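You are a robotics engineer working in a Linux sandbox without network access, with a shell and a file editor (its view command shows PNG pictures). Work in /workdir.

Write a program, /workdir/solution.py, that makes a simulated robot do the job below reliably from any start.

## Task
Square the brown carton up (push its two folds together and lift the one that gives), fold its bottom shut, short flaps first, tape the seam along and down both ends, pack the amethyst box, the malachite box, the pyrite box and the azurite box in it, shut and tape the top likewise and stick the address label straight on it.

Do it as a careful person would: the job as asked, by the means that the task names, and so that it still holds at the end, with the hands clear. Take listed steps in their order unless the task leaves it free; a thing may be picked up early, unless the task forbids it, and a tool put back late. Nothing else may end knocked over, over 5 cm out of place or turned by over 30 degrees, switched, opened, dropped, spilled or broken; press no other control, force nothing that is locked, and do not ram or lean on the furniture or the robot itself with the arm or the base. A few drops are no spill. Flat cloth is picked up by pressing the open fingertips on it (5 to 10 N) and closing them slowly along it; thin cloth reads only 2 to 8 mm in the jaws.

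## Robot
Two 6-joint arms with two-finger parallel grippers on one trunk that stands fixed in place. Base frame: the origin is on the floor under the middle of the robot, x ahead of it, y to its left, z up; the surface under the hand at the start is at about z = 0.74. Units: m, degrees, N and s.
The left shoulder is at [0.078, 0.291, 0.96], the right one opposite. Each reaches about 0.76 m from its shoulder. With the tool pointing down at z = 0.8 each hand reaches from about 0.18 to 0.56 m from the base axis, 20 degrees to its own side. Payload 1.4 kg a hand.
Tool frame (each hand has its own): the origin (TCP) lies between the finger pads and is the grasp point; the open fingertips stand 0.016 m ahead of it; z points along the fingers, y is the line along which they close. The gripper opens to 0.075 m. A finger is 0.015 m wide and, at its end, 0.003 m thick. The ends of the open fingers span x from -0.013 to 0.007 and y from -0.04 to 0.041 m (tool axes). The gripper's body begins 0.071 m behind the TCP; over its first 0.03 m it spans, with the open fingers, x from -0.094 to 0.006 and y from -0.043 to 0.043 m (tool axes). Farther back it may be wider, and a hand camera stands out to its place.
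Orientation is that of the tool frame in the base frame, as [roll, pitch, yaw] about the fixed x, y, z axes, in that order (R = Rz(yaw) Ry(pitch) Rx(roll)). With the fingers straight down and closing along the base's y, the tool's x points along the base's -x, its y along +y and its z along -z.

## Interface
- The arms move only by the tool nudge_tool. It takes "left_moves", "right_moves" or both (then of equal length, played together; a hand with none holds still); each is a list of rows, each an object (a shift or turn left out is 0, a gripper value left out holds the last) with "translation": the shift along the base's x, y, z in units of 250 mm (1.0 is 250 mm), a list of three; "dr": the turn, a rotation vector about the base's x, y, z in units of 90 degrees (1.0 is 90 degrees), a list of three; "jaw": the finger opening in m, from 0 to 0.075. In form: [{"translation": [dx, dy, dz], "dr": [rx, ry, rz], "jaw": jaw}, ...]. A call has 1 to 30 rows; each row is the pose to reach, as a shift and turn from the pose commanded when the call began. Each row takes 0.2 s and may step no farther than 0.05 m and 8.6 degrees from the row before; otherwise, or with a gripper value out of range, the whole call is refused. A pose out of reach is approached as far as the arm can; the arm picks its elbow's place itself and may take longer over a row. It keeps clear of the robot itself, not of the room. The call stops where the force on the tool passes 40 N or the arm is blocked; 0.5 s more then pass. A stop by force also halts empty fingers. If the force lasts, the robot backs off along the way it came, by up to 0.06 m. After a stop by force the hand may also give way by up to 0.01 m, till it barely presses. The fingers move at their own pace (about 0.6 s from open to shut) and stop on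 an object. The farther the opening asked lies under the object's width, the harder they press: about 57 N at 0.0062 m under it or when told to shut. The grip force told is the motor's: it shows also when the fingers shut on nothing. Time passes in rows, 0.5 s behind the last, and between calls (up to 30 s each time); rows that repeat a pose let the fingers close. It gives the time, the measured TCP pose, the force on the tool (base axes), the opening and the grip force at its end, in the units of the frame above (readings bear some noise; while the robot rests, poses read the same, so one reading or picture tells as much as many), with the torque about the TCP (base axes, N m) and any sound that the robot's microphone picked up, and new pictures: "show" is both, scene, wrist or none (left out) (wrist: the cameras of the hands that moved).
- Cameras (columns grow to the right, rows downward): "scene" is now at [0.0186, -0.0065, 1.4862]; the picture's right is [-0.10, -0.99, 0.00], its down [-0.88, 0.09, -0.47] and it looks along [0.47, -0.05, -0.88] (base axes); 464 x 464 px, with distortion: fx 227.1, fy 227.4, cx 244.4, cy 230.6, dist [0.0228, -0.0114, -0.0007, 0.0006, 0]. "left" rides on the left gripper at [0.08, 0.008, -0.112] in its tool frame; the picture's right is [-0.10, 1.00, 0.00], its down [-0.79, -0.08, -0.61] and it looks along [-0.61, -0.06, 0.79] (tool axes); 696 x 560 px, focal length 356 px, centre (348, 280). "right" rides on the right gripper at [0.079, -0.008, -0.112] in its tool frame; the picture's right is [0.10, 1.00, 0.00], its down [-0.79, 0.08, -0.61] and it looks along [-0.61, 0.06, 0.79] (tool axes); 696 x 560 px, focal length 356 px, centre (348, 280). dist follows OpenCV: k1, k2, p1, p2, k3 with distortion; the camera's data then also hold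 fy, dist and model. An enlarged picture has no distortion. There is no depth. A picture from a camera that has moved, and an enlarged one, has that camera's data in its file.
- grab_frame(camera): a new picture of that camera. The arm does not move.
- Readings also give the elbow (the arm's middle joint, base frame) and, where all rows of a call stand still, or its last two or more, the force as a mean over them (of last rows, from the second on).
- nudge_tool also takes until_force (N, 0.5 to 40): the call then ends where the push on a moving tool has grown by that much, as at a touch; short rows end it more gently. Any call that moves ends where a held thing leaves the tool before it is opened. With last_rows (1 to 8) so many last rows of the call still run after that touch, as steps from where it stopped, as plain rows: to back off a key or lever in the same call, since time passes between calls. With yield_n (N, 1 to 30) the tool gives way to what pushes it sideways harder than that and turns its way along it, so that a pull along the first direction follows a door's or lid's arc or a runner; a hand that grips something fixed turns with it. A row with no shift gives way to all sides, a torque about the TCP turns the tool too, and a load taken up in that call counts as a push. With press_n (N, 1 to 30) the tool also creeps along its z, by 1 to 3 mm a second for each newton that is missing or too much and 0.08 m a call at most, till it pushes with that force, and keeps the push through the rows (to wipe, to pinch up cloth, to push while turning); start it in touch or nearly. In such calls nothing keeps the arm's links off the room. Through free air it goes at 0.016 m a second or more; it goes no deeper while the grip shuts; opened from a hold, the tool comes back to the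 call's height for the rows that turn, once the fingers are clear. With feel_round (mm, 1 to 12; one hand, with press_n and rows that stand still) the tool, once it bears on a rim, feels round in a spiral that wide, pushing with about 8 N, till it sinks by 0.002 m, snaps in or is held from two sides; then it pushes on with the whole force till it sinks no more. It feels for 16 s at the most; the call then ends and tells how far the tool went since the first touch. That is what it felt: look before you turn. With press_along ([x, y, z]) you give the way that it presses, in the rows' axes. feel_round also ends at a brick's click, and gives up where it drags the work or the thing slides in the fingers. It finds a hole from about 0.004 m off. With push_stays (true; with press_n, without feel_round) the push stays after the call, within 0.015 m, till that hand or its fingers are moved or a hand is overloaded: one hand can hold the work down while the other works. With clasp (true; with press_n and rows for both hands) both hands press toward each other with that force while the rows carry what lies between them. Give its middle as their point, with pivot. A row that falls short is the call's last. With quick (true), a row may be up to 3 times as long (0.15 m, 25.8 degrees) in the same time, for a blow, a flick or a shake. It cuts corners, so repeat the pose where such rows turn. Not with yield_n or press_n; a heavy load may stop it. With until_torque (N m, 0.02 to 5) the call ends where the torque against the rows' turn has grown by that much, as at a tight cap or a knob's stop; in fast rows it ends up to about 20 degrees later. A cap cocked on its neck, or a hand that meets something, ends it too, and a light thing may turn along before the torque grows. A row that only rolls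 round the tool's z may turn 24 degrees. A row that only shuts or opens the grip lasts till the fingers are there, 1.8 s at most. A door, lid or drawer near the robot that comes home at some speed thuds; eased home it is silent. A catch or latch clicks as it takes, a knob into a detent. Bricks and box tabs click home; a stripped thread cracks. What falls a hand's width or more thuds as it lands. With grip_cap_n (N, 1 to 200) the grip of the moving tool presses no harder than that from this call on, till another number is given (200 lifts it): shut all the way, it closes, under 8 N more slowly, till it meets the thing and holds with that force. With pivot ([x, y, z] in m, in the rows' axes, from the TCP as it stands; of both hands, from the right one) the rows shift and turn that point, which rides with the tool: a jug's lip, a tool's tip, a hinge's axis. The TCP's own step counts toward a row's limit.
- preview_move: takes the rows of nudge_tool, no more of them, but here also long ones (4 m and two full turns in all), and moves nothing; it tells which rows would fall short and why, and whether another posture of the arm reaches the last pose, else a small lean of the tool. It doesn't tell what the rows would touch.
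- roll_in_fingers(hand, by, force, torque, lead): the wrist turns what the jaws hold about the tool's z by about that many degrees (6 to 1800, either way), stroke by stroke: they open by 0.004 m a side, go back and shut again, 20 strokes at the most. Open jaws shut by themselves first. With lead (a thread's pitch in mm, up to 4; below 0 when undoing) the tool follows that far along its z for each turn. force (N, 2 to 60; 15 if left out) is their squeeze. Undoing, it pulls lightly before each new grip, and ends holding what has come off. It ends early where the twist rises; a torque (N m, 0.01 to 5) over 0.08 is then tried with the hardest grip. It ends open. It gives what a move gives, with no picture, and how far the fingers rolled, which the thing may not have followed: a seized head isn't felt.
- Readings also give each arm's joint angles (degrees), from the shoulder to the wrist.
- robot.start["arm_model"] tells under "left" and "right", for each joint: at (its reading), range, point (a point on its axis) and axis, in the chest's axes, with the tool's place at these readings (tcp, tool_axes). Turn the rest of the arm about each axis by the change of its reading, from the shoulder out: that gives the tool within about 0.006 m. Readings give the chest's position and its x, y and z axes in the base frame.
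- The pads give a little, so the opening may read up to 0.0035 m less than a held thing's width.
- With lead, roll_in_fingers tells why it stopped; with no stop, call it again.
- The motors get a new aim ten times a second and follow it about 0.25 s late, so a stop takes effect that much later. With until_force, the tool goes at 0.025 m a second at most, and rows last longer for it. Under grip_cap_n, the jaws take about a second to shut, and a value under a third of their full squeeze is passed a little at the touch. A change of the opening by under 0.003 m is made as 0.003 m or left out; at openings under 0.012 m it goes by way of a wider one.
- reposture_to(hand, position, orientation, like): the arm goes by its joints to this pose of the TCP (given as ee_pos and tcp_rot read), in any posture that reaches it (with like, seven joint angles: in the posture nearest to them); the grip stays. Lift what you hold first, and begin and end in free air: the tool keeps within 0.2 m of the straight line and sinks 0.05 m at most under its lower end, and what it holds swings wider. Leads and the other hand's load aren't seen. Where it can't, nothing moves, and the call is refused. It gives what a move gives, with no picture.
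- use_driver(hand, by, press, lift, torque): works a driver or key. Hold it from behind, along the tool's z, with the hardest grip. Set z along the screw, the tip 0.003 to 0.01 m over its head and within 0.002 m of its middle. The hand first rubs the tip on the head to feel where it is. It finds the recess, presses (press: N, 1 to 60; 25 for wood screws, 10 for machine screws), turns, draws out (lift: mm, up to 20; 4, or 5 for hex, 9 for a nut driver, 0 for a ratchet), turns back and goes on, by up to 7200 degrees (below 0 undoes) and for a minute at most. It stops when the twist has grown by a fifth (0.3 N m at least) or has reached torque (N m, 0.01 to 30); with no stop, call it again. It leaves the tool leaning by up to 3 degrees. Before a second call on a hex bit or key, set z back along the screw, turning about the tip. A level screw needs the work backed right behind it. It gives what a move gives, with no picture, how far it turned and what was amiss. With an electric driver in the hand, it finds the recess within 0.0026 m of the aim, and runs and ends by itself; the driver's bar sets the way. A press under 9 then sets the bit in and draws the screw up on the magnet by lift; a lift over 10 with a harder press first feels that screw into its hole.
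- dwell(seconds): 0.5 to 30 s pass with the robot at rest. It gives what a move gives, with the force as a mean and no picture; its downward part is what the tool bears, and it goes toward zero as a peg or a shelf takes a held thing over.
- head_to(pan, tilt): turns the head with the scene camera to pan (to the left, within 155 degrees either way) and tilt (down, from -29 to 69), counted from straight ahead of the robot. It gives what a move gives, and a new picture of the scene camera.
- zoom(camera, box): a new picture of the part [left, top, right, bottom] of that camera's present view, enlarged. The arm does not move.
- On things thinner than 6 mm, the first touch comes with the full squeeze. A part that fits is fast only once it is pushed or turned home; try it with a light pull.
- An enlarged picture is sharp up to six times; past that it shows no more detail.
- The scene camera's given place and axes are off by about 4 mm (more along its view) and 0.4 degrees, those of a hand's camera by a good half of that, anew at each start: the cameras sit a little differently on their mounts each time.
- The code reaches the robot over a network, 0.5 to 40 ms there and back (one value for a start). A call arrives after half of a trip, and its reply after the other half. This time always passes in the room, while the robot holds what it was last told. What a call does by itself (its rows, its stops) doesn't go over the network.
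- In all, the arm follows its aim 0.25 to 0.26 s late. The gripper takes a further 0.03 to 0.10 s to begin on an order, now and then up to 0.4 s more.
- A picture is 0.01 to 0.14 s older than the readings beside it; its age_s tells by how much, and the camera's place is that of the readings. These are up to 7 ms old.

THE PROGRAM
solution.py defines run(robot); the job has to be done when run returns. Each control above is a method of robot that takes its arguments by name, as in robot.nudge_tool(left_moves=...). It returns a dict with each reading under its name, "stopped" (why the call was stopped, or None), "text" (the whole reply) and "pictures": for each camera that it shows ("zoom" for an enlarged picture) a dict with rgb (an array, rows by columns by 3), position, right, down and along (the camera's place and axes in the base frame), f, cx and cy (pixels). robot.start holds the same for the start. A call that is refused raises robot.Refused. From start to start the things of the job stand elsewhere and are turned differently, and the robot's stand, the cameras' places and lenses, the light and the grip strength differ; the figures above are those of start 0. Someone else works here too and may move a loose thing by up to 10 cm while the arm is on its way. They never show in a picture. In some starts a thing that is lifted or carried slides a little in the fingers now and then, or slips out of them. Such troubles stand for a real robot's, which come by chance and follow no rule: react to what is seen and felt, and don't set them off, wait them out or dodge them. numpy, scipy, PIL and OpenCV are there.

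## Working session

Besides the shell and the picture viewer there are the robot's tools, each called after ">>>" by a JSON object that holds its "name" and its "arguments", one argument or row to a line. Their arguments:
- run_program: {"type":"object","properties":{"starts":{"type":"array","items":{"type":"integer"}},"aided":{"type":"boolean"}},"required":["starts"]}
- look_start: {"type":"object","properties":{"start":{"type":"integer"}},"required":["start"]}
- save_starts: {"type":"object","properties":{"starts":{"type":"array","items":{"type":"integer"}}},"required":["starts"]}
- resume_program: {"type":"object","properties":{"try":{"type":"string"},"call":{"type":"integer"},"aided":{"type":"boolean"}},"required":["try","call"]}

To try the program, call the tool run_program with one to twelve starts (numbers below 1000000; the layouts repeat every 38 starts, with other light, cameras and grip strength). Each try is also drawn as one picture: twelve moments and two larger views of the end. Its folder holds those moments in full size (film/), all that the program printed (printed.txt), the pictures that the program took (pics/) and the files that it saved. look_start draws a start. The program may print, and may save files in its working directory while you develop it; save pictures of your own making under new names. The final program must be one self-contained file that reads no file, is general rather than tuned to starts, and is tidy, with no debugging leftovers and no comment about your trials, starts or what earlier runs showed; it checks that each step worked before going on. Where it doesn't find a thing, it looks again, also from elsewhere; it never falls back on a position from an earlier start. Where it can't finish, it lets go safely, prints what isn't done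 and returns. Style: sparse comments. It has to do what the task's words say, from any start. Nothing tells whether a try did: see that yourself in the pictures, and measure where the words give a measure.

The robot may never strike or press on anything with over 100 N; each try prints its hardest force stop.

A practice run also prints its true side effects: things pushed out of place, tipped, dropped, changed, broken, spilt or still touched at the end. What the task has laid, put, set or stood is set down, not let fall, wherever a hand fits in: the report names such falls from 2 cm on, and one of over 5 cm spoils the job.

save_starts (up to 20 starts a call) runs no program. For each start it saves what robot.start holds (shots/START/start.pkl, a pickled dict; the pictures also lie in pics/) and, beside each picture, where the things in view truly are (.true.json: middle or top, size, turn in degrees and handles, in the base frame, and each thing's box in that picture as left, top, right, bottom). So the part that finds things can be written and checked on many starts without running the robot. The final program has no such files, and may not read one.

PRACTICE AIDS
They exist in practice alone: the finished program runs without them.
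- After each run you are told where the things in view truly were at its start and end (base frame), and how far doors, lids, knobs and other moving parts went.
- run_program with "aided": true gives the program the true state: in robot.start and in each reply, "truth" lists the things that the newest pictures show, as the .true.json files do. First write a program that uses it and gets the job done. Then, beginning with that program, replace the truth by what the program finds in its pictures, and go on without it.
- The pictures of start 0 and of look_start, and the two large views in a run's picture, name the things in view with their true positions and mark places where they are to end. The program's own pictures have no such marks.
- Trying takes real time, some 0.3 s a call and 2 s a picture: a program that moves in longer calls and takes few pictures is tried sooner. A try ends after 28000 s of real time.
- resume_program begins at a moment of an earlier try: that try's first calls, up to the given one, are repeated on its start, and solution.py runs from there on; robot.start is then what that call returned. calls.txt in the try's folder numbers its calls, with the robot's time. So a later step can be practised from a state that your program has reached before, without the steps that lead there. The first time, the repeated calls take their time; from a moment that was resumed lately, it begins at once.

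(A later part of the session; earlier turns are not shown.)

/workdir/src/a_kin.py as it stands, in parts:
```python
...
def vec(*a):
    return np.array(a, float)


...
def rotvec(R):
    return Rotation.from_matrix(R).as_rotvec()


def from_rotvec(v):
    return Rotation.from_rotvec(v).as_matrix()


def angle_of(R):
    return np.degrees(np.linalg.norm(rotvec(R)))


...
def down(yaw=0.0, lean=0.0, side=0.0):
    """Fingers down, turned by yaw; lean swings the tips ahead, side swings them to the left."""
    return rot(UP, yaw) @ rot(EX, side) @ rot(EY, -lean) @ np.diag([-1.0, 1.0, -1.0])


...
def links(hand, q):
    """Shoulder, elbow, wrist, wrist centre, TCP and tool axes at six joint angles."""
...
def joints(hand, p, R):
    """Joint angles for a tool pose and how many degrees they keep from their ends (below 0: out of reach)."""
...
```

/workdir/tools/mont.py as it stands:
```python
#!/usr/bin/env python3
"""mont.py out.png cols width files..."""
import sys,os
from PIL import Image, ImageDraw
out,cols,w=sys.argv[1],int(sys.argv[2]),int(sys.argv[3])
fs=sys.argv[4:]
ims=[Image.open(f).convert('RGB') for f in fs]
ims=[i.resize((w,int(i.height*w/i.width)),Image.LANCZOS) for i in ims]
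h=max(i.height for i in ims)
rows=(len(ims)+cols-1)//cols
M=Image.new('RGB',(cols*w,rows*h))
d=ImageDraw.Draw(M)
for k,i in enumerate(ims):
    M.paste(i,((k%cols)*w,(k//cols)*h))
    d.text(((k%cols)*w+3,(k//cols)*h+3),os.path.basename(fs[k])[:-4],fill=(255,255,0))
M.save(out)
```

View /tmp/m.png

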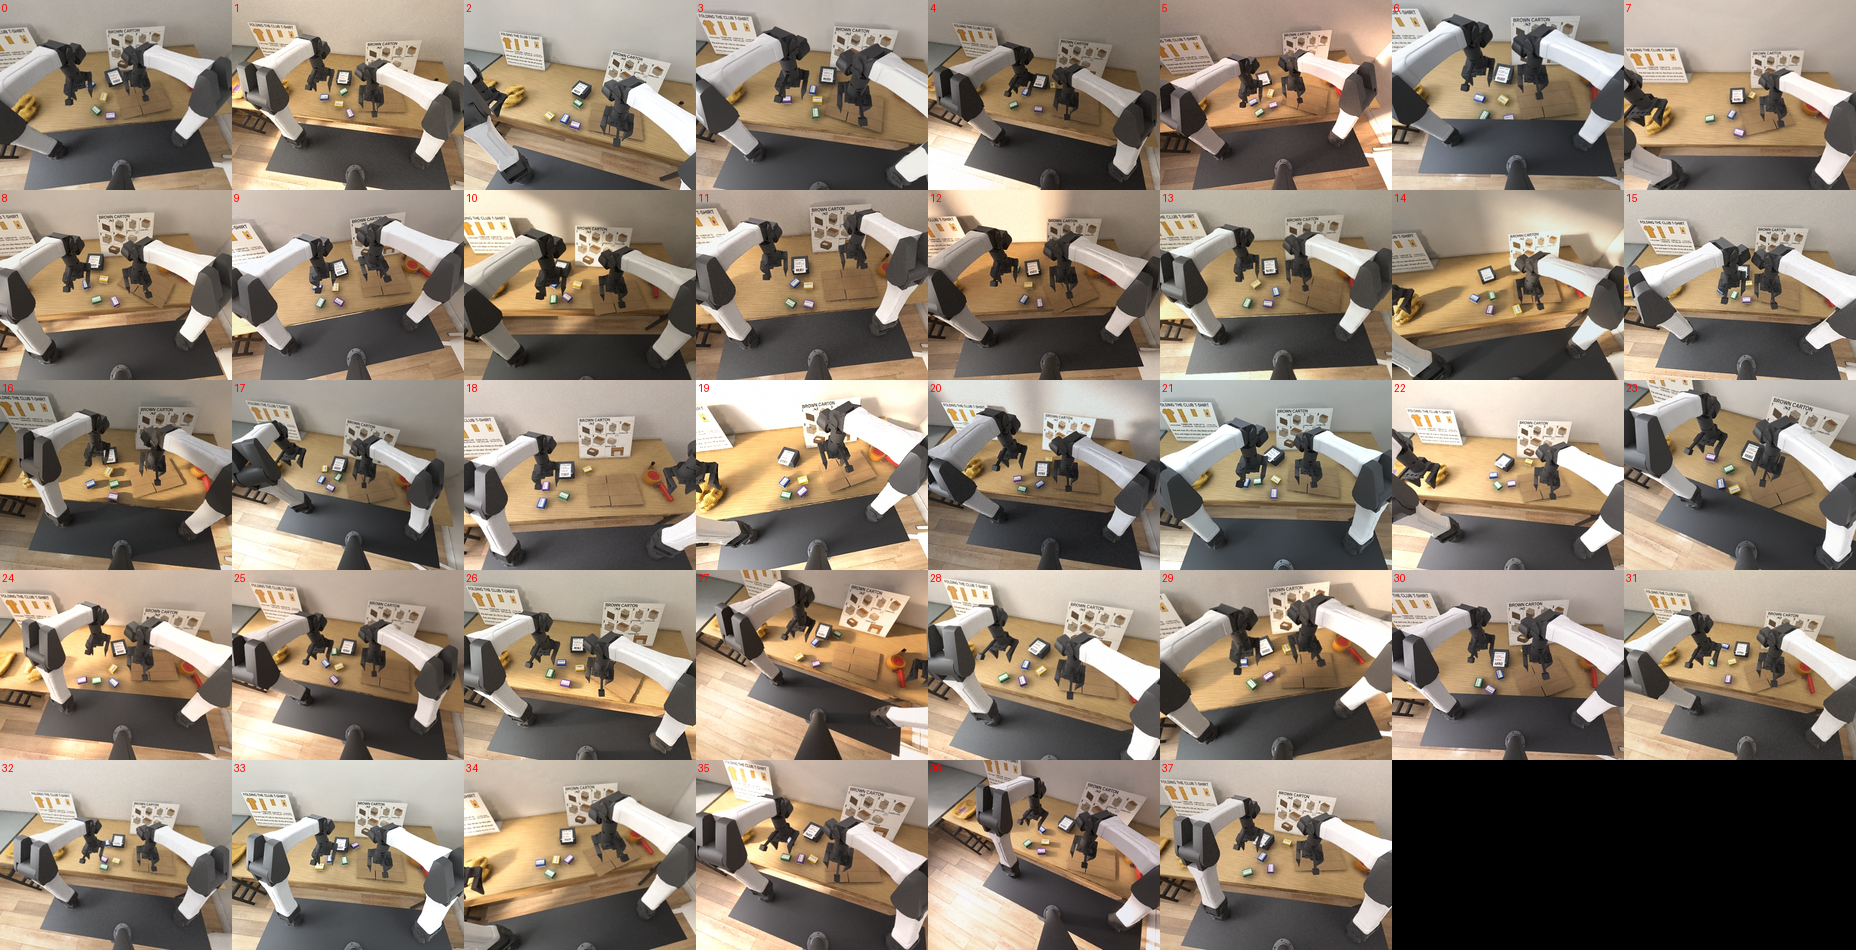

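```bash
cd /workdir; cat > src/b_bot.py <<'E'


# ------------------------------------------------------------------ motion

HANDS = ('left', 'right')


class Trouble(Exception):
    pass


def blend(a, b, t):
    return a[0] + (b[0] - a[0]) * t, from_rotvec(rotvec(b[1] @ a[1].T) * t) @ a[1]


class Bot:
    """Absolute moves on top of nudge_tool; keeps the commanded pose of each hand."""

    def __init__(self, robot):
        self.robot = robot
        self.now = dict(robot.start)
        self.aim = {h: self.read(h) for h in HANDS}
        self.jaw = {h: self.width(h) for h in HANDS}

    def read(self, hand):
        R = Rotation.from_euler('xyz', self.now[hand + '_tcp_rot'], degrees=True).as_matrix()
        return vec(*self.now[hand + '_ee_pos']), R

    def angles(self, hand):
        return np.delete(vec(*self.now[hand + '_joint angles']), 2)

    def width(self, hand):
        return self.now[hand + '_width']

    def force(self, hand):
        return vec(*self.now[hand + '_force'])

    def note(self, reply):
        self.now.update(reply)
        return reply

    def rows(self, paths, **options):
        """Plays equally long lists of (position, axes, opening); tells why it stopped, if it did."""
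        n = len(next(iter(paths.values())))
        for i in range(0, n, 30):
            moves = {}
            for h, path in paths.items():
                p0, R0 = self.aim[h]
                moves[h + '_moves'] = [
                    {'translation': ((p - p0) / 0.25).tolist(), 'dr': (rotvec(R @ R0.T) / (np.pi / 2)).tolist(),
                     **({} if jaw is None else {'jaw': float(jaw)})} for p, R, jaw in path[i:i + 30]]
            reply = self.note(self.robot.nudge_tool(**moves, **options))
            for h, path in paths.items():
                short = any(k.startswith(h + ' hand out of reach') for k in reply)
                self.aim[h] = self.read(h) if reply['stopped'] or short else path[i:i + 30][-1][:2]
                self.jaw[h] = next((j for _, _, j in reversed(path[i:i + 30]) if j is not None), self.jaw[h])
            if reply['stopped']:
                return reply['stopped']
        return None

    def move(self, step=0.03, turn=6.0, hold=0, options=None, **ways):
        """Straight lines through waypoints (position, axes[, opening]), given for one hand or both."""
        count = max(len(w) for w in ways.values())
        paths = {h: [] for h in ways}
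        last = {h: self.aim[h] for h in ways}
        for k in range(count):
            goal = {h: w[min(k, len(w) - 1)] for h, w in ways.items()}
            n = max(max(np.linalg.norm(g[0] - last[h][0]) / step, angle_of(g[1] @ last[h][1].T) / turn)
                    for h, g in goal.items())
            n = max(1, int(np.ceil(n - 1e-6)))
            for h, g in goal.items():
                paths[h] += [(*blend(last[h], g, (i + 1) / n), g[2] if len(g) > 2 else None) for i in range(n)]
                last[h] = g
        for path in paths.values():
            path += [path[-1]] * hold
        return self.rows(paths, **(options or {}))

    def swing(self, step=0.04, **goals):
        """Goes to a pose by the joints, which never leaves the arm's reach."""
        ways = {}
        for h, g in goals.items():
            a, b = joints(h, *self.aim[h])[0], joints(h, g[0], g[1])[0]
            ways[h] = (a, b, g)
        n = 1
        while True:
            paths = {h: [(*links(h, a + (b - a) * (i + 1) / n)[4:], g[2] if len(g) > 2 else None) for i in range(n)]
                     for h, (a, b, g) in ways.items()}
            if all(np.linalg.norm(u[0] - v[0]) < step and angle_of(u[1] @ v[1].T) < 8.3
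                   for h, path in paths.items() for u, v in zip([self.aim[h]] + path, path)) or n > 90:
                return self.rows(paths)
            n += 1

    def grip(self, hand, opening, rows=4, **options):
        self.rows({hand: [(*self.aim[hand], opening)] * rows}, **options)
        return self.width(hand)
E
cat > src/y_dbg.py <<'E'


import pickle, json, time
np.set_printoptions(precision=4, suppress=True, linewidth=200)
def T(b, name):
    for t in b.now.get('truth') or []:
        if t['name'] == name: return t
def tstate(b):
    out = []
    for t in b.now.get('truth') or []:
        n = t['name'].replace('brown carton', 'C')
        if 'now' in t: out.append(f"{n.replace('C ','').replace(' flap','').replace('bottom','B').replace('top','T').replace(' ','')}={t['now']:.0f}")
        elif n == 'C': out.insert(0, f"C{t['centre']} yaw{t['yaw']} tilt{t['tilt']}")
    return ' '.join(out)
def st(b, tag='', hands=HANDS):
    s = f"[{tag}] t={b.now['t']}"
    for h in hands:
        p, R = b.read(h)
        s += f" | {h[0]} p={p} e={np.round((p-b.aim[h][0])*1000,1)} a={angle_of(R@b.aim[h][1].T):.1f} F={b.force(h)} w={b.width(h)}"
    if b.now.get('stopped'): s += ' STOP ' + str(b.now['stopped'])
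    print(s); print('      ', tstate(b))
def dproj(p, P):
    d = np.array(P) - p['position']; z = d @ p['along']
    return p['cx'] + p['f'] * (d @ p['right']) / z, p['cy'] + p['f'] * (d @ p['down']) / z
_sc = {}
def snap(b, P=(0.42, -0.1, 0.8), h=90, tag='', fresh=False):
    key = str(b.now['head pan, tilt'])
    if key not in _sc or fresh:
        _sc[key] = b.note(b.robot.grab_frame(camera='scene'))['pictures']['scene']
    u, v = dproj(_sc[key], P)
    u = min(max(u, h), 464 - h); v = min(max(v, h), 464 - h)
    r = b.note(b.robot.zoom(camera='scene', box=[int(u - h), int(v - h), int(u + h), int(v + h)]))
    st(b, tag)
    return r['pictures']['zoom']
E
cat > tools/build.py <<'E'
#!/usr/bin/env python3
import sys,glob
parts=[f for f in sorted(glob.glob('/workdir/src/*.py'))]
if len(sys.argv)>1:
    parts=[f for f in parts if not f.split('/')[-1].startswith('z_')]+[f'/workdir/exp/{n}.py' for n in sys.argv[1:]]
else:
    parts=[f for f in parts if not f.split('/')[-1].startswith('y_')]
s=''.join(open(f).read() for f in parts)
compile(s,'solution.py','exec')
open('/workdir/solution.py','w').write(s)
print('built',len(s.splitlines()),'lines')
E
chmod +x tools/build.py
cat > exp/survey.py <<'E'

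def run(robot):
    b=Bot(robot)
    q=vec(-75,-15,125,62,90,-30)
    b.swing(left=links('left',q)[4:],right=links('right',q)[4:])
    st(b,'park')
    r=b.note(robot.head_to(pan=-10,tilt=58))
    out={'scene':r['pictures']['scene'],'truth':r['truth'],'zooms':[]}
    for P in ((0.45,0.2,0.75),(0.43,-0.15,0.75),(0.42,-0.48,0.75)):
        u,v=dproj(out['scene'],P); h=78
        r=robot.zoom(camera='scene',box=[int(u-h),int(v-h),int(u+h),int(v+h)])
        out['zooms'].append((r['pictures']['zoom'],r['truth']))
    pickle.dump(out,open('survey.pkl','wb'))
E
tools/build.py survey; python3 -c "
import sys; sys.path.insert(0,'src')
from a_kin import *
print(links('left',vec(-75,-15,125,62,90,-30)))"
```

```text
built 245 lines
(array([0.06517638, 0.31931852, 0.96      ]), array([0.04749173, 0.25331852, 1.21500442]), array([0.11237917, 0.49548172, 1.18759195]), array([0.1150483 , 0.50544305, 1.11421308]), array([0.09001821, 0.49703097, 0.94432732]), array([[-0.70492543, -0.70836619,  0.03602065],
       [-0.69896586,  0.70240662,  0.13443089],
       [-0.12052744,  0.06958655, -0.99026807]]))
```

>>> {"name": "run_program", "arguments": {
  "starts": [7,14],
  "aided": true
}}

```text
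start 7: the program ran to its end; ended at 5 s after 5 calls; force stops 0; side effects: none; picture: runs/006_start7/film.png
truly, at the start (base frame, m): amethyst box middle [0.317, 0.057, 0.757], turned 73.0 degrees; brown carton inside top [0.517, -0.192, 0.813], turned 103.0 degrees; malachite box middle [0.416, 0.266, 0.757], turned 102.0 degrees; pyrite box middle [0.625, -0.034, 0.757], turned -27.0 degrees; azurite box middle [0.45, 0.116, 0.757], turned 156.0 degrees; address label middle [0.581, 0.079, 0.815], turned -86.0 degrees; brown carton back top flap middle [0.362, -0.085, 0.751], turned to 0.0 degrees (shut 90.0, open 0.0); brown carton back wall middle [0.444, -0.066, 0.751], turned to 178.0 degrees (shut 90.0, open 0.0); brown carton front top flap middle [0.394, -0.221, 0.742], turned to 0.0 degrees (shut 90.0, open 0.0); brown carton right wall middle [0.435, -0.031, 0.744], turned to 2.0 degrees (shut 90.0, open 0.0); brown carton left top flap middle [0.406, -0.254, 0.748], turned to 0.0 degrees (shut 90.0, open 0.0); brown carton left wall middle [0.484, -0.236, 0.748], turned to 2.0 degrees (shut 90.0, open 0.0); brown carton back bottom flap middle [0.525, -0.046, 0.751], turned to 0.0 degrees (shut 90.0, open 0.0); brown carton right bottom flap middle [0.513, -0.013, 0.744], turned to -0.0 degrees (shut 90.0, open 0.0); brown carton front bottom flap middle [0.558, -0.182, 0.742], turned to 0.0 degrees (shut 90.0, open 0.0); brown carton left bottom flap middle [0.562, -0.217, 0.748], turned to 0.0 degrees (shut 90.0, open 0.0)
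truly, at the end (base frame, m): amethyst box middle [0.317, 0.057, 0.757], turned 73.0 degrees; brown carton inside top [0.517, -0.192, 0.813], turned 103.0 degrees; malachite box middle [0.416, 0.266, 0.757], turned 102.0 degrees; pyrite box middle [0.625, -0.034, 0.757], turned -27.0 degrees; azurite box middle [0.45, 0.116, 0.757], turned 156.0 degrees; address label middle [0.581, 0.079, 0.815], turned -86.0 degrees; brown carton left top flap middle [0.406, -0.254, 0.748], turned to 0.0 degrees (shut 90.0, open 0.0); red tape gun middle [0.479, -0.491, 0.769], turned 34.0 degrees; brown carton front top flap middle [0.394, -0.221, 0.742], turned to 0.0 degrees (shut 90.0, open 0.0)
truly, parts that move: brown carton back top flap turns from 90 (shut) to 0 (open) degrees: 0 at the start, 0 to 0 on the way, 0 at the end; brown carton back wall turns from 90 (shut) to 0 (open) degrees: 178 at the start, 178 to 178 on the way, 178 at the end; brown carton front top flap turns from 90 (shut) to 0 (open) degrees: 0 at the start, 0 to 0 on the way, 0 at the end; brown carton right wall turns from 90 (shut) to 0 (open) degrees: 2 at the start, 2 to 2 on the way, 2 at the end; brown carton left top flap turns from 90 (shut) to 0 (open) degrees: 0 at the start, 0 to 0 on the way, 0 at the end; brown carton left wall turns from 90 (shut) to 0 (open) degrees: 2 at the start, 2 to 2 on the way, 2 at the end; brown carton back bottom flap turns from 90 (shut) to 0 (open) degrees: 0 at the start, 0 to 0 on the way, 0 at the end; brown carton right bottom flap turns from 90 (shut) to 0 (open) degrees: -0 at the start, -0 to -0 on the way, -0 at the end
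[park] t=3.8 | l p=[0.0888 0.4978 0.9436] e=[-1.2  0.8 -0.7] a=0.5 F=[0.8 2.2 0. ] w=0.0751 | r p=[ 0.0901 -0.496   0.946 ] e=[0.1 1.  1.7] a=0.2 F=[-0.3  1.2 -1.3] w=0.0751
       leftT=0 frontT=0

start 14: the program ran to its end; ended at 5 s after 5 calls; force stops 0; side effects: none; picture: runs/006_start14/film.png
truly, at the start (base frame, m): amethyst box middle [0.368, 0.113, 0.757], turned -16.0 degrees; brown carton inside top [0.459, -0.164, 0.813], turned -95.0 degrees; malachite box middle [0.476, 0.095, 0.757], turned -170.0 degrees; pyrite box middle [0.343, -0.071, 0.757], turned -169.0 degrees; azurite box middle [0.474, 0.221, 0.757], turned 54.0 degrees; address label middle [0.645, 0.121, 0.815], turned -73.0 degrees; brown carton left bottom flap middle [0.424, -0.126, 0.748], turned to 0.0 degrees (shut 90.0, open 0.0); brown carton front bottom flap middle [0.417, -0.161, 0.742], turned to 0.0 degrees (shut 90.0, open 0.0); brown carton left wall middle [0.504, -0.133, 0.748], turned to 2.0 degrees (shut 90.0, open 0.0); brown carton back bottom flap middle [0.406, -0.3, 0.751], turned to 0.0 degrees (shut 90.0, open 0.0); brown carton back wall middle [0.489, -0.307, 0.751], turned to 178.0 degrees (shut 90.0, open 0.0); brown carton left top flap middle [0.584, -0.139, 0.748], turned to 0.0 degrees (shut 90.0, open 0.0); brown carton front top flap middle [0.584, -0.175, 0.742], turned to 0.0 degrees (shut 90.0, open 0.0); brown carton back top flap middle [0.573, -0.314, 0.751], turned to 0.0 degrees (shut 90.0, open 0.0)
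truly, at the end (base frame, m): amethyst box middle [0.368, 0.113, 0.757], turned -16.0 degrees; brown carton inside top [0.459, -0.164, 0.813], turned -95.0 degrees; malachite box middle [0.476, 0.095, 0.757], turned -170.0 degrees; pyrite box middle [0.343, -0.071, 0.757], turned -169.0 degrees; azurite box middle [0.474, 0.221, 0.757], turned 54.0 degrees; address label middle [0.645, 0.121, 0.815], turned -73.0 degrees; brown carton right bottom flap middle [0.407, -0.335, 0.744], turned to -0.0 degrees (shut 90.0, open 0.0); brown carton back bottom flap middle [0.406, -0.3, 0.751], turned to 0.0 degrees (shut 90.0, open 0.0)
truly, parts that move: brown carton left bottom flap turns from 90 (shut) to 0 (open) degrees: 0 at the start, 0 to 0 on the way, 0 at the end; brown carton front bottom flap turns from 90 (shut) to 0 (open) degrees: 0 at the start, 0 to 0 on the way, 0 at the end; brown carton left wall turns from 90 (shut) to 0 (open) degrees: 2 at the start, 2 to 2 on the way, 2 at the end; brown carton back bottom flap turns from 90 (shut) to 0 (open) degrees: 0 at the start, 0 to 0 on the way, 0 at the end; brown carton back wall turns from 90 (shut) to 0 (open) degrees: 178 at the start, 178 to 178 on the way, 178 at the end; brown carton left top flap turns from 90 (shut) to 0 (open) degrees: 0 at the start, 0 to 0 on the way, 0 at the end; brown carton front top flap turns from 90 (shut) to 0 (open) degrees: 0 at the start, 0 to 0 on the way, 0 at the end; brown carton back top flap turns from 90 (shut) to 0 (open) degrees: 0 at the start, 0 to 0 on the way, 0 at the end
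[park] t=3.6 | l p=[0.0902 0.4988 0.9461] e=[0.2 1.8 1.8] a=0.5 F=[1.6 1.2 1.2] w=0.075 | r p=[ 0.0904 -0.5007  0.9478] e=[ 0.4 -3.7  3.5] a=0.3 F=[ 0.9  1.3 -0.8] w=0.075
       backB=0
```

```bash
cd /workdir; ls runs/006_start7 runs/006_start7/pics; tools/mont.py /tmp/m.png 4 464 runs/006_start7/pics/00[2-5]*.png runs/006_start14/pics/00[2-5]*.png
```

```text
runs/006_start7:
calls.txt
film
film.png
pics
printed.txt
solution.py
survey.pkl

runs/006_start7/pics:
000_left.json
000_left.png
000_right.json
000_right.png
000_scene.json
000_scene.png
002_scene.json
002_scene.png
003_zoom.json
003_zoom.png
004_zoom.json
004_zoom.png
005_zoom.json
005_zoom.png
```

View /tmp/m.png

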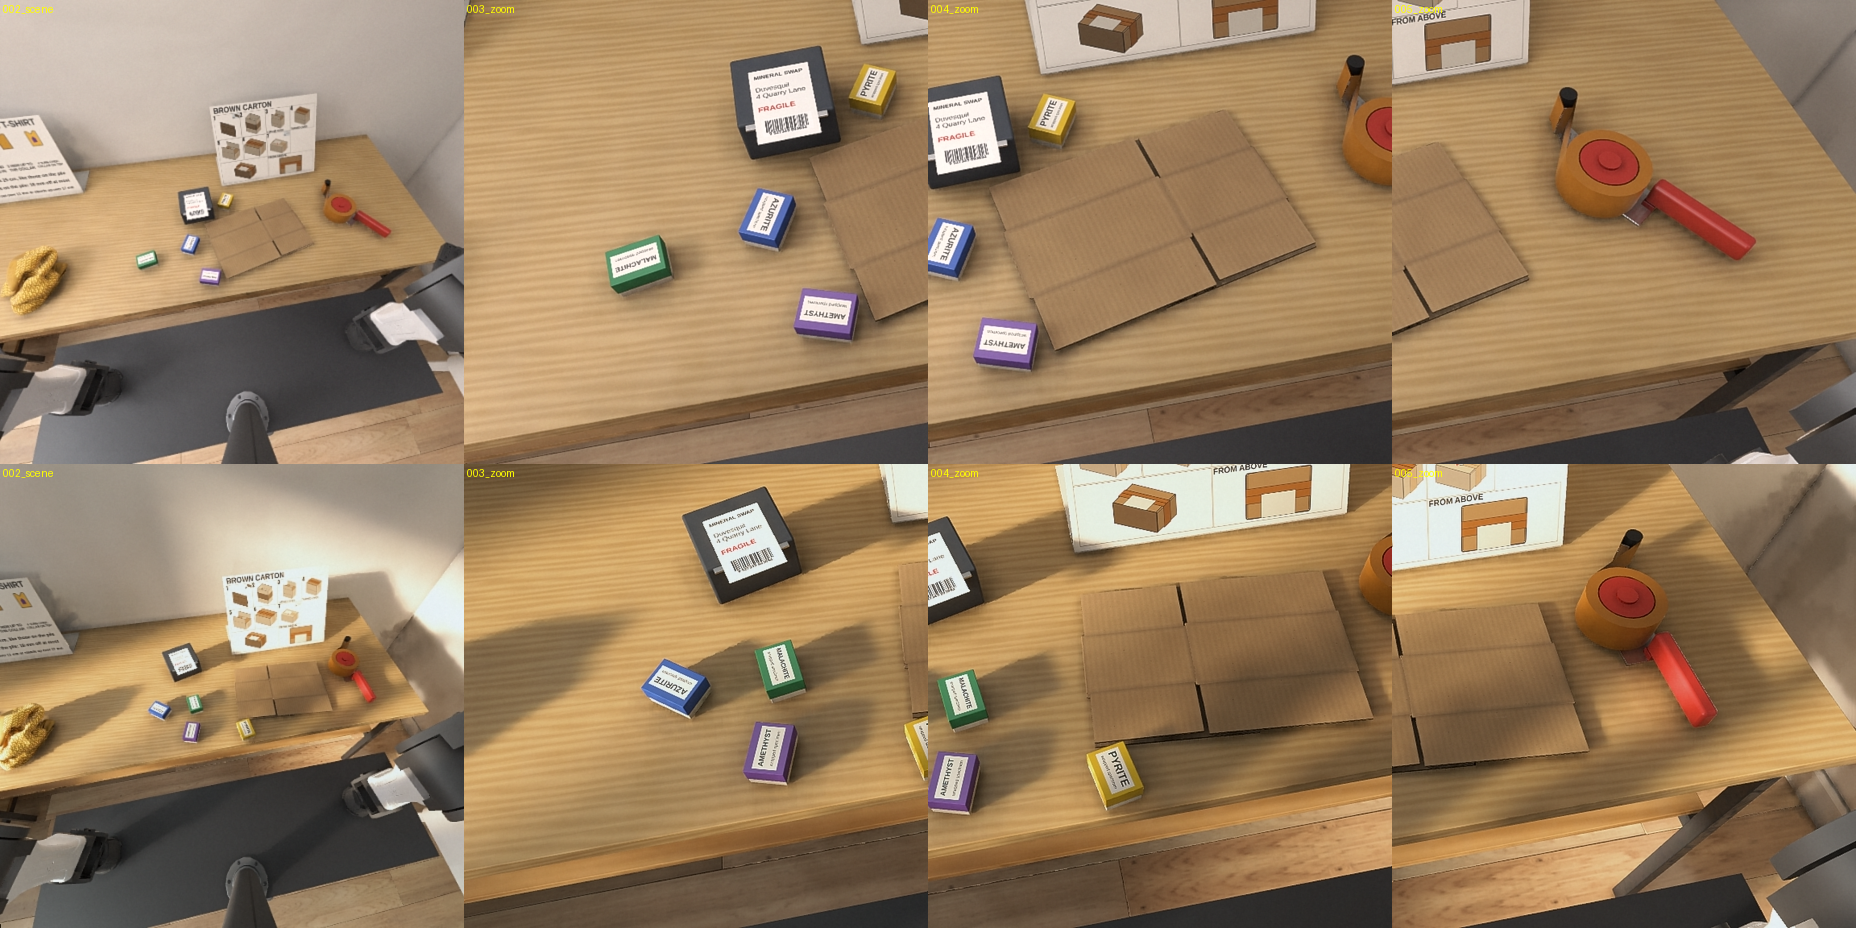

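```bash
cd /workdir; cat > exp/shape.py <<'E'

def run(robot):
    b=Bot(robot)
    q=vec(-75,-15,125,62,90,-30)
    b.swing(left=links('left',q)[4:])
    r=b.note(robot.head_to(pan=-10,tilt=58))
    out=[]
    # gun tip from the hand camera
    for p,R in ((vec(0.56,-0.47,0.86),down(-20,20)),(vec(0.60,-0.47,0.88),down(-20,0)),(vec(0.55,-0.42,0.82),down(-50,25))):
        print(joints('right',p,R))
        if joints('right',p,R)[1]<0: continue
        b.swing(right=(p,R))
        r=b.note(robot.grab_frame(camera='right')); pic=r['pictures']['right']
        u,v=dproj(pic,(0.60,-0.50,0.78)); print(u,v)
        r=robot.zoom(camera='right',box=[int(u-140),int(max(0,v-140)),int(u+140),int(max(0,v-140)+225)])
    b.swing(right=(vec(0.4,-0.4,0.98),down(0,30)))
    for R,j in ((down(60,80),0.075),(down(60,80)@rot(UP,90),0.075),(down(60,80)@rot(UP,90),0.0),(down(60,80)@rot(UP,-90),0.0),(down(60,80),0.0)):
        p=vec(0.40,0.0,1.0)
        print(joints('right',p,R))
        b.swing(right=(p,R,j))
        z=snap(b,p-R[:,2]*0.07,70)
        out.append((z,b.read('right'),b.angles('right')))
    pickle.dump(out,open('shape.pkl','wb'))
E
tools/build.py shape
```

```text
built 255 lines
```

>>> {"name": "run_program", "arguments": {
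  "starts": [18]
}}

```text
start 18: the program ran to its end; ended at 25 s after 20 calls; force stops 0; side effects: none; picture: runs/007_start18/film.png
truly, at the start (base frame, m): brown carton middle [0.43, -0.135, 0.742], turned -90.0 degrees; amethyst box middle [0.468, 0.256, 0.757], turned 0.0 degrees; brown carton inside top [0.387, -0.135, 0.813], turned -90.0 degrees; malachite box middle [0.389, 0.128, 0.757], turned 64.0 degrees; pyrite box middle [0.597, -0.036, 0.757], turned -70.0 degrees; azurite box middle [0.346, 0.264, 0.757], turned -10.0 degrees; address label middle [0.56, 0.12, 0.815], turned -90.0 degrees; brown carton right bottom flap middle [0.35, -0.31, 0.744], turned to -0.0 degrees (shut 90.0, open 0.0); brown carton back bottom flap middle [0.346, -0.275, 0.751], turned to 0.0 degrees (shut 90.0, open 0.0); label feeder middle [0.586, 0.12, 0.777], turned -90.0 degrees; red tape gun middle [0.464, -0.506, 0.769], turned 10.0 degrees; brown carton right wall middle [0.43, -0.31, 0.744], turned to 2.0 degrees (shut 90.0, open 0.0); brown carton back wall middle [0.43, -0.275, 0.751], turned to 178.0 degrees (shut 90.0, open 0.0); brown carton left bottom flap middle [0.35, -0.1, 0.748], turned to 0.0 degrees (shut 90.0, open 0.0); brown carton left wall middle [0.43, -0.1, 0.748], turned to 2.0 degrees (shut 90.0, open 0.0); brown carton back top flap middle [0.513, -0.275, 0.751], turned to 0.0 degrees (shut 90.0, open 0.0)
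truly, at the end (base frame, m): brown carton middle [0.43, -0.135, 0.742], turned -90.0 degrees; amethyst box middle [0.468, 0.256, 0.757], turned 0.0 degrees; malachite box middle [0.389, 0.128, 0.757], turned 64.0 degrees; pyrite box middle [0.597, -0.036, 0.757], turned -70.0 degrees; azurite box middle [0.346, 0.264, 0.757], turned -10.0 degrees; address label middle [0.56, 0.12, 0.815], turned -90.0 degrees; brown carton left wall middle [0.43, -0.1, 0.748], turned to 2.0 degrees (shut 90.0, open 0.0); brown carton left bottom flap middle [0.35, -0.1, 0.748], turned to 0.0 degrees (shut 90.0, open 0.0); brown carton left top flap middle [0.509, -0.1, 0.748], turned to 0.0 degrees (shut 90.0, open 0.0); brown carton front bottom flap middle [0.346, -0.135, 0.742], turned to 0.0 degrees (shut 90.0, open 0.0); brown carton front top flap middle [0.513, -0.135, 0.742], turned to 0.0 degrees (shut 90.0, open 0.0); label feeder middle [0.586, 0.12, 0.777], turned -90.0 degrees; brown carton back wall middle [0.43, -0.275, 0.751], turned to 178.0 degrees (shut 90.0, open 0.0); brown carton back bottom flap middle [0.346, -0.275, 0.751], turned to 0.0 degrees (shut 90.0, open 0.0); brown carton back top flap middle [0.513, -0.275, 0.751], turned to 0.0 degrees (shut 90.0, open 0.0)
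truly, parts that move: brown carton right bottom flap turns from 90 (shut) to 0 (open) degrees: -0 at the start, -0 to -0 on the way, -0 at the end; brown carton back bottom flap turns from 90 (shut) to 0 (open) degrees: 0 at the start, 0 to 0 on the way, 0 at the end; brown carton right wall turns from 90 (shut) to 0 (open) degrees: 2 at the start, 2 to 2 on the way, 2 at the end; brown carton back wall turns from 90 (shut) to 0 (open) degrees: 178 at the start, 178 to 178 on the way, 178 at the end; brown carton left bottom flap turns from 90 (shut) to 0 (open) degrees: 0 at the start, 0 to 0 on the way, 0 at the end; brown carton left wall turns from 90 (shut) to 0 (open) degrees: 2 at the start, 2 to 2 on the way, 2 at the end; brown carton back top flap turns from 90 (shut) to 0 (open) degrees: 0 at the start, 0 to 0 on the way, 0 at the end; brown carton front bottom flap turns from 90 (shut) to 0 (open) degrees: 0 at the start, 0 to 0 on the way, 0 at the end
(array([-18.7411,  54.6609,  51.7905,  53.553 ,  90.4305,   1.183 ]), np.float64(24.15297856228571))
324.02858815937503 199.4771055564379
(array([-17.6568,  74.8021,  13.76  ,  91.4379,  90.    ,   2.3432]), np.float64(-99.27314153150468))
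(array([-11.6193,  47.7164,  74.2505,  37.9537, 105.2123,  35.6721]), np.float64(50.04628323144145))
323.11492672827126 286.24764614027004
(array([ 32.1829,   1.1507, 135.5847, -35.4604,  62.6412,  -5.2349]), np.float64(39.41534617206838))
[] t=13.2 | l p=[0.0909 0.4973 0.9438] e=[ 0.9  0.3 -0.5] a=0.2 F=[ 0.3 -0.4 -0.1] w=0.075 | r p=[ 0.4021 -0.0023  1.0006] e=[ 2.1 -2.3  0.6] a=0.6 F=[0.4 0.1 1.5] w=0.075
       
(array([ 24.6977,  11.2504, 136.2653, -45.324 ,  55.3117,  82.9901]), np.float64(35.00992390620077))
[] t=16.0 | l p=[0.0909 0.4973 0.9438] e=[ 0.9  0.3 -0.5] a=0.2 F=[ 0.8  0.7 -0.2] w=0.075 | r p=[0.4001 0.0009 1.0018] e=[0.1 0.9 1.8] a=0.4 F=[-0.6  0.2  1.7] w=0.075
       
(array([ 24.6977,  11.2504, 136.2653, -45.324 ,  55.3117,  82.9901]), np.float64(35.00992390620077))
[] t=17.2 | l p=[0.0909 0.4972 0.9438] e=[ 0.9  0.2 -0.5] a=0.2 F=[0.5 0.8 0.4] w=0.075 | r p=[0.4    0.0002 1.0006] e=[0.  0.2 0.6] a=0.3 F=[-0.8 -0.6  1.3] w=0.0
       
(array([ 39.3216,   3.4632, 146.1388, -48.9287,  69.6498, -93.7499]), np.float64(24.25011309301084))
[] t=22.2 | l p=[0.0909 0.4972 0.9437] e=[ 0.9  0.2 -0.6] a=0.2 F=[0.1 0.6 0. ] w=0.075 | r p=[0.4002 0.0005 0.9991] e=[ 0.2  0.5 -0.9] a=0.4 F=[1.2 0.1 0. ] w=0.0
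       
(array([ 32.1829,   1.1507, 135.5847, -35.4604,  62.6412,  -5.2349]), np.float64(39.41534617206838))
[] t=25.1 | l p=[0.0908 0.4971 0.9438] e=[ 0.8  0.1 -0.5] a=0.2 F=[ 1.2  1.1 -0.1] w=0.075 | r p=[0.3993 0.001  0.9969] e=[-0.7  1.  -3.1] a=0.3 F=[-1.2 -0.7 -1.4] w=0.0
```

```bash
cd /workdir/runs/007_start18/pics; ls *zoom.png; f=($(ls *zoom.png)); ../../../tools/mont.py /tmp/m.png 2 696 ${f[0]} ${f[1]}; ../../../tools/mont.py /tmp/m2.png 3 464 ${f[@]:2}
```

```text
005_zoom.png
008_zoom.png
013_zoom.png
015_zoom.png
017_zoom.png
020_zoom.png
022_zoom.png
```

View /tmp/m.png

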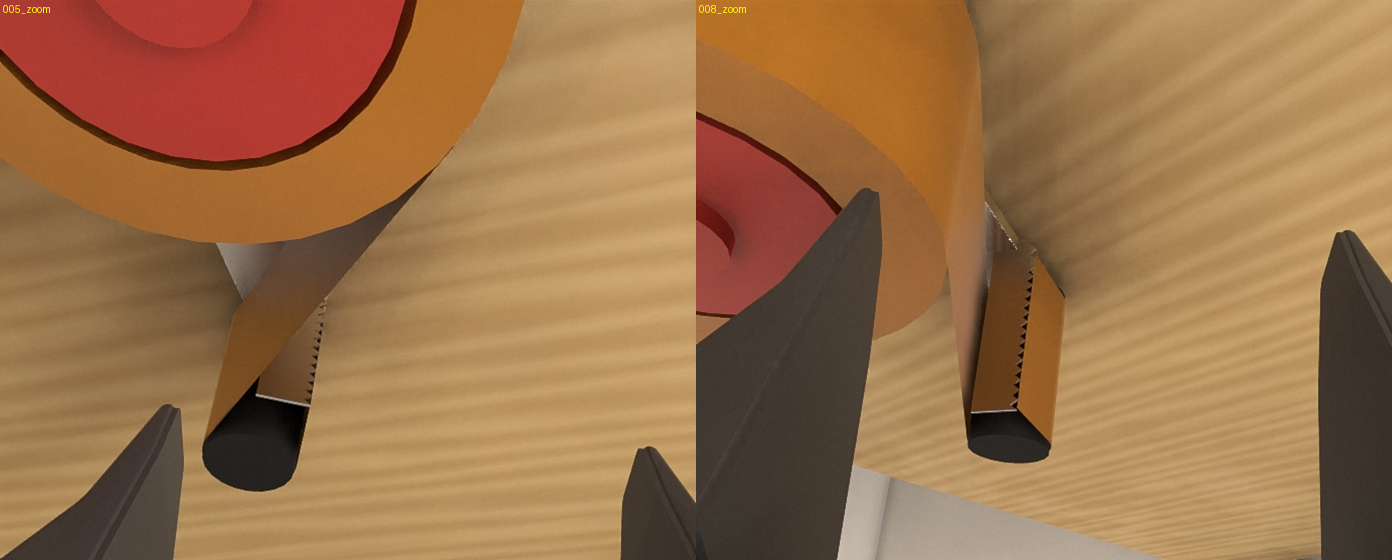

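View /tmp/m2.png

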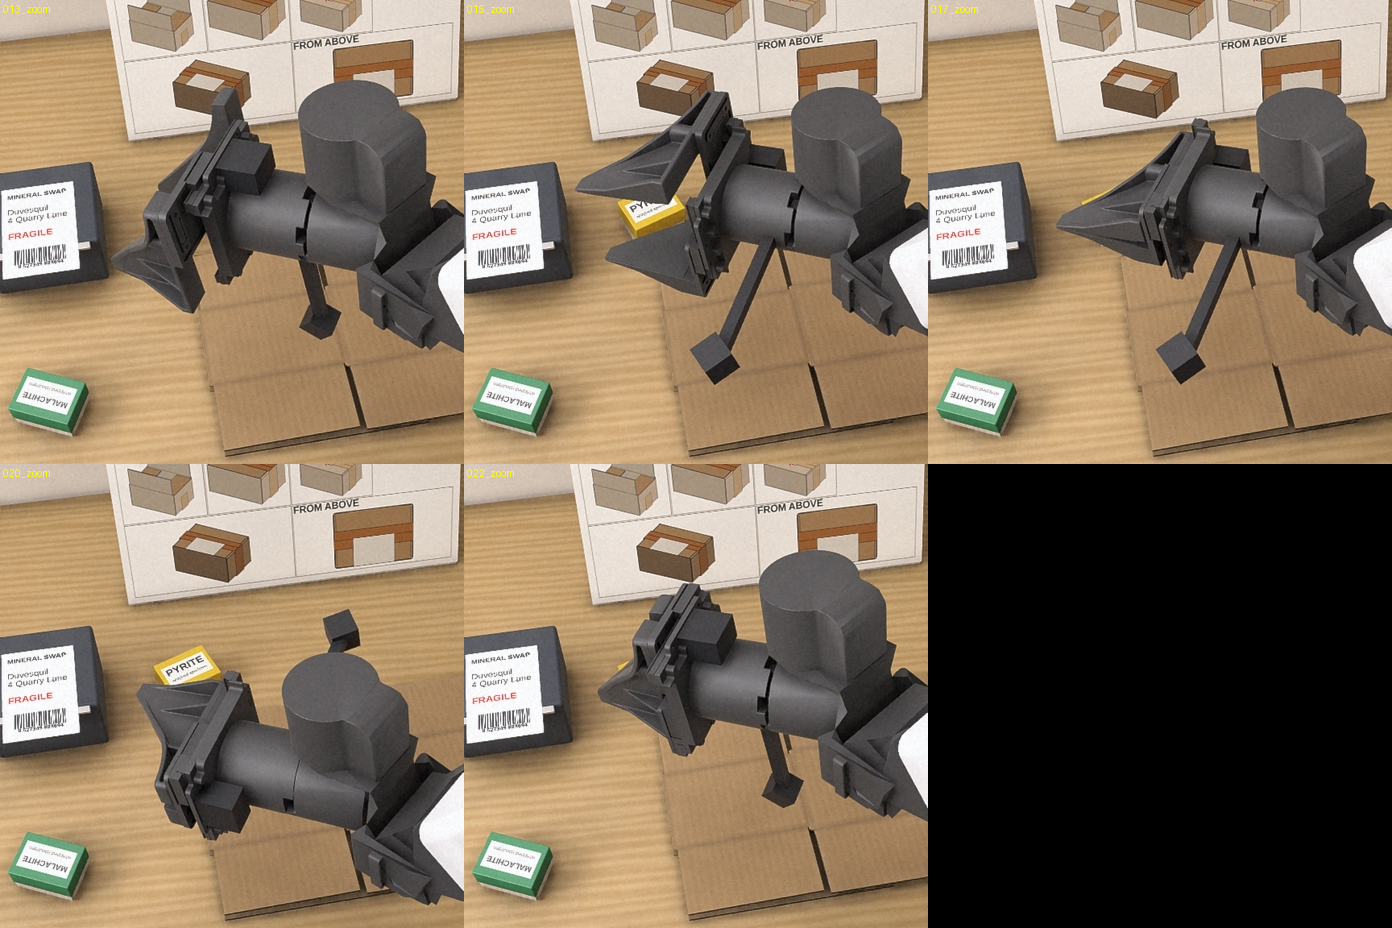

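```bash
cd /workdir; cat >> src/y_dbg.py <<'E'
def tp(p, R, jaw=None):
    p = np.array(p, float) - R @ vec(-0.003, 0, 0.016)
    return (p, R) if jaw is None else (p, R, jaw)
def tipof(b, h):
    p, R = b.read(h); return p + R @ vec(-0.003, 0, 0.016)
def shift(b, h, d):
    return (b.aim[h][0] + np.array(d, float), b.aim[h][1])
E
cat > exp/sq1.py <<'E'

def run(robot):
    b=Bot(robot)
    b.note(robot.head_to(pan=-10,tilt=58))
    RL=down(0,0,-40); RR=down(90,15)
    print(joints('left',*tp((0.43,0.0,0.745),RL)),joints('right',*tp((0.43,-0.40,0.745),RR)))
    b.swing(left=tp((0.43,-0.005,0.88),RL,0.0),right=tp((0.43,-0.40,0.88),RR,0.06))
    b.move(left=[tp((0.43,-0.005,0.77),RL)],right=[tp((0.43,-0.40,0.77),RR)])
    snap(b,(0.43,-0.2,0.78),90,'above')
    for h in HANDS:
        print(b.move(step=0.005,options={'until_force':5},**{h:[shift(b,h,(0,0,-0.05))]}))
        st(b,'touch'); print(tipof(b,h)); print(b.now['text'][-400:])
    for h in HANDS:
        b.move(**{h:[shift(b,h,(0,0,0.002))]})
    st(b,'lifted')
    for k in range(4):
        b.move(step=0.005,left=[shift(b,'left',(0,-0.008,0))],right=[shift(b,'right',(0,0.008,0))])
        st(b,'push'); print(tipof(b,'left'),tipof(b,'right'))
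    snap(b,(0.43,-0.2,0.78),90,'pushed')
E
tools/build.py sq1
```

```text
built 258 lines
```

>>> {"name": "run_program", "arguments": {
  "starts": [18],
  "aided": true
}}

```text
start 18: the program ran to its end; ended at 14 s after 14 calls; force stops 0; side effects: swap carton back is still touched; picture: runs/008_start18/film.png
truly, at the start (base frame, m): brown carton middle [0.43, -0.135, 0.742], turned -90.0 degrees; amethyst box middle [0.468, 0.256, 0.757], turned 0.0 degrees; brown carton inside top [0.387, -0.135, 0.813], turned -90.0 degrees; malachite box middle [0.389, 0.128, 0.757], turned 64.0 degrees; pyrite box middle [0.597, -0.036, 0.757], turned -70.0 degrees; azurite box middle [0.346, 0.264, 0.757], turned -10.0 degrees; address label middle [0.56, 0.12, 0.815], turned -90.0 degrees; brown carton right bottom flap middle [0.35, -0.31, 0.744], turned to -0.0 degrees (shut 90.0, open 0.0); brown carton back bottom flap middle [0.346, -0.275, 0.751], turned to 0.0 degrees (shut 90.0, open 0.0); label feeder middle [0.586, 0.12, 0.777], turned -90.0 degrees; red tape gun middle [0.464, -0.506, 0.769], turned 10.0 degrees; brown carton right wall middle [0.43, -0.31, 0.744], turned to 2.0 degrees (shut 90.0, open 0.0); brown carton back wall middle [0.43, -0.275, 0.751], turned to 178.0 degrees (shut 90.0, open 0.0); brown carton left bottom flap middle [0.35, -0.1, 0.748], turned to 0.0 degrees (shut 90.0, open 0.0); brown carton left wall middle [0.43, -0.1, 0.748], turned to 2.0 degrees (shut 90.0, open 0.0); brown carton back top flap middle [0.513, -0.275, 0.751], turned to 0.0 degrees (shut 90.0, open 0.0)
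truly, at the end (base frame, m): brown carton middle [0.431, -0.125, 0.742], turned -90.0 degrees; amethyst box middle [0.468, 0.256, 0.757], turned 0.0 degrees; brown carton inside top [0.389, -0.125, 0.814], turned -90.0 degrees; malachite box middle [0.389, 0.128, 0.757], turned 64.0 degrees; pyrite box middle [0.597, -0.036, 0.757], turned -70.0 degrees; azurite box middle [0.346, 0.264, 0.757], turned -10.0 degrees; address label middle [0.56, 0.12, 0.815], turned -90.0 degrees; brown carton left wall middle [0.432, -0.09, 0.749], turned to 2.0 degrees (shut 90.0, open 0.0); brown carton right wall middle [0.43, -0.3, 0.744], turned to 2.0 degrees (shut 90.0, open 0.0); brown carton left top flap middle [0.512, -0.09, 0.749], turned to 0.0 degrees (shut 90.0, open 0.0); brown carton right bottom flap middle [0.35, -0.299, 0.744], turned to -0.0 degrees (shut 90.0, open 0.0); brown carton right top flap middle [0.51, -0.3, 0.744], turned to -0.0 degrees (shut 90.0, open 0.0); brown carton back wall middle [0.43, -0.265, 0.75], turned to 178.0 degrees (shut 90.0, open 0.0); brown carton left bottom flap middle [0.352, -0.089, 0.749], turned to 0.0 degrees (shut 90.0, open 0.0); red tape gun middle [0.464, -0.506, 0.769], turned 10.0 degrees; brown carton front top flap middle [0.515, -0.125, 0.742], turned to 0.0 degrees (shut 90.0, open 0.0)
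truly, parts that move: brown carton right bottom flap turns from 90 (shut) to 0 (open) degrees: -0 at the start, -0 to -0 on the way, -0 at the end; brown carton back bottom flap turns from 90 (shut) to 0 (open) degrees: 0 at the start, 0 to 0 on the way, 0 at the end; brown carton right wall turns from 90 (shut) to 0 (open) degrees: 2 at the start, 2 to 2 on the way, 2 at the end; brown carton back wall turns from 90 (shut) to 0 (open) degrees: 178 at the start, 178 to 178 on the way, 178 at the end; brown carton left bottom flap turns from 90 (shut) to 0 (open) degrees: 0 at the start, 0 to 0 on the way, 0 at the end; brown carton left wall turns from 90 (shut) to 0 (open) degrees: 2 at the start, 2 to 2 on the way, 2 at the end; brown carton back top flap turns from 90 (shut) to 0 (open) degrees: 0 at the start, 0 to 0 on the way, 0 at the end; brown carton left top flap turns from 90 (shut) to 0 (open) degrees: 0 at the start, 0 to 0 on the way, 0 at the end
B=-0 backwall=178 leftT=0 leftB=0 backB=0 backT=0
[ 0.4318 -0.403   0.7435]
106.8]
right_elbow: [0.2452, -0.3549, 1.159]
right joints allow a turn about the tool's z of: [230.0, -10.0]
chest position: [-0.0, 0.0, 0.9602]
chest axes: [[1.0, 0.0, 0.0], [0.0, 1.0, 0.0], [0.0, 0.0, 1.0]]
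head pan, tilt: [-10.0, 57.9]
stopped in row 9 (right hand): the force on the tool changed by as much as was asked; the commanded pose now lies on the row's line, as far along as the tool got
[lifted] t=10.5 | l p=[0.4334 0.0036 0.7964] e=[-0.2  0.4 -1.7] a=0.1 F=[0.2 0.1 0.5] w=0.0 | r p=[ 0.4302 -0.4091  0.7593] e=[-1.5  0.9 -0.9] a=0.3 F=[ 2.5 -0.8 -2.1] w=0.06
       C[0.43, -0.135, 0.742] yaw-90.0 tilt0 rightwall=2 leftwall=2 rightB=-0 backwall=178 leftT=0 leftB=0 backB=0 backT=0
[push] t=11.4 | l p=[ 0.4328 -0.0036  0.7991] e=[-0.8  1.2  1. ] a=0.2 F=[-1.8  1.7  0.6] w=0.0 | r p=[ 0.4309 -0.4041  0.7582] e=[-0.8 -2.1 -2. ] a=0.3 F=[ 1.5 -1.   0.4] w=0.06
       C[0.43, -0.135, 0.742] yaw-90.0 tilt0 rightwall=2 leftwall=2 rightB=-0 backwall=178 leftT=0 leftB=0 backB=0 backT=0
[ 0.4362 -0.014   0.787 ] [ 0.4309 -0.3971  0.7435]
[push] t=12.3 | l p=[ 0.4332 -0.0121  0.8008] e=[-0.4  0.7  2.7] a=0.4 F=[-0.5  1.  -0.6] w=0.0 | r p=[ 0.4308 -0.3969  0.7585] e=[-0.9 -2.9 -1.7] a=0.6 F=[ 0.8 -1.6  0.7] w=0.06
       C[0.43, -0.135, 0.742] yaw-90.0 tilt0 rightwall=2 leftwall=2 rightB=-0 backwall=178 leftT=0 leftB=0 backB=0 backT=0
[ 0.4366 -0.0225  0.7887] [ 0.4308 -0.39    0.7438]
[push] t=13.3 | l p=[ 0.4334 -0.0196  0.7996] e=[-0.2  1.2  1.5] a=0.4 F=[-3.6  1.7  0. ] w=0.0 | r p=[ 0.4299 -0.3896  0.7587] e=[-1.8 -3.6 -1.5] a=0.8 F=[ 3.9 -1.5 -0.4] w=0.06
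       C[0.431, -0.133, 0.742] yaw-90.0 tilt0 rightwall=2 leftwall=2 rightB=-0 backwall=178 leftT=0 leftB=0 backB=0 backT=0
[ 0.4368 -0.03    0.7875] [ 0.4299 -0.3827  0.7439]
[push] t=14.2 | l p=[ 0.4335 -0.0282  0.8004] e=[-0.1  0.6  2.3] a=0.5 F=[-1.   0.8  0.8] w=0.0 | r p=[ 0.4301 -0.3809  0.7585] e=[-1.6 -2.9 -1.7] a=0.9 F=[ 2.1 -1.6 -0.4] w=0.06
       C[0.431, -0.125, 0.742] yaw-90.0 tilt0 leftwall=2 rightwall=2 leftT=0 rightB=-0 backwall=178 leftB=0 frontT=0 backB=0
[ 0.4369 -0.0386  0.7884] [ 0.43   -0.374   0.7437]
[pushed] t=14.2 | l p=[ 0.4335 -0.0282  0.8004] e=[-0.1  0.6  2.3] a=0.5 F=[-1.   0.8  0.8] w=0.0 | r p=[ 0.4301 -0.3809  0.7585] e=[-1.6 -2.9 -1.7] a=0.9 F=[ 2.1 -1.6 -0.4] w=0.06
       C[0.431, -0.125, 0.742] yaw-90.0 tilt0 leftwall=2 rightwall=2 leftT=0 rightB=-0 backwall=178 leftB=0 frontT=0 backB=0
```

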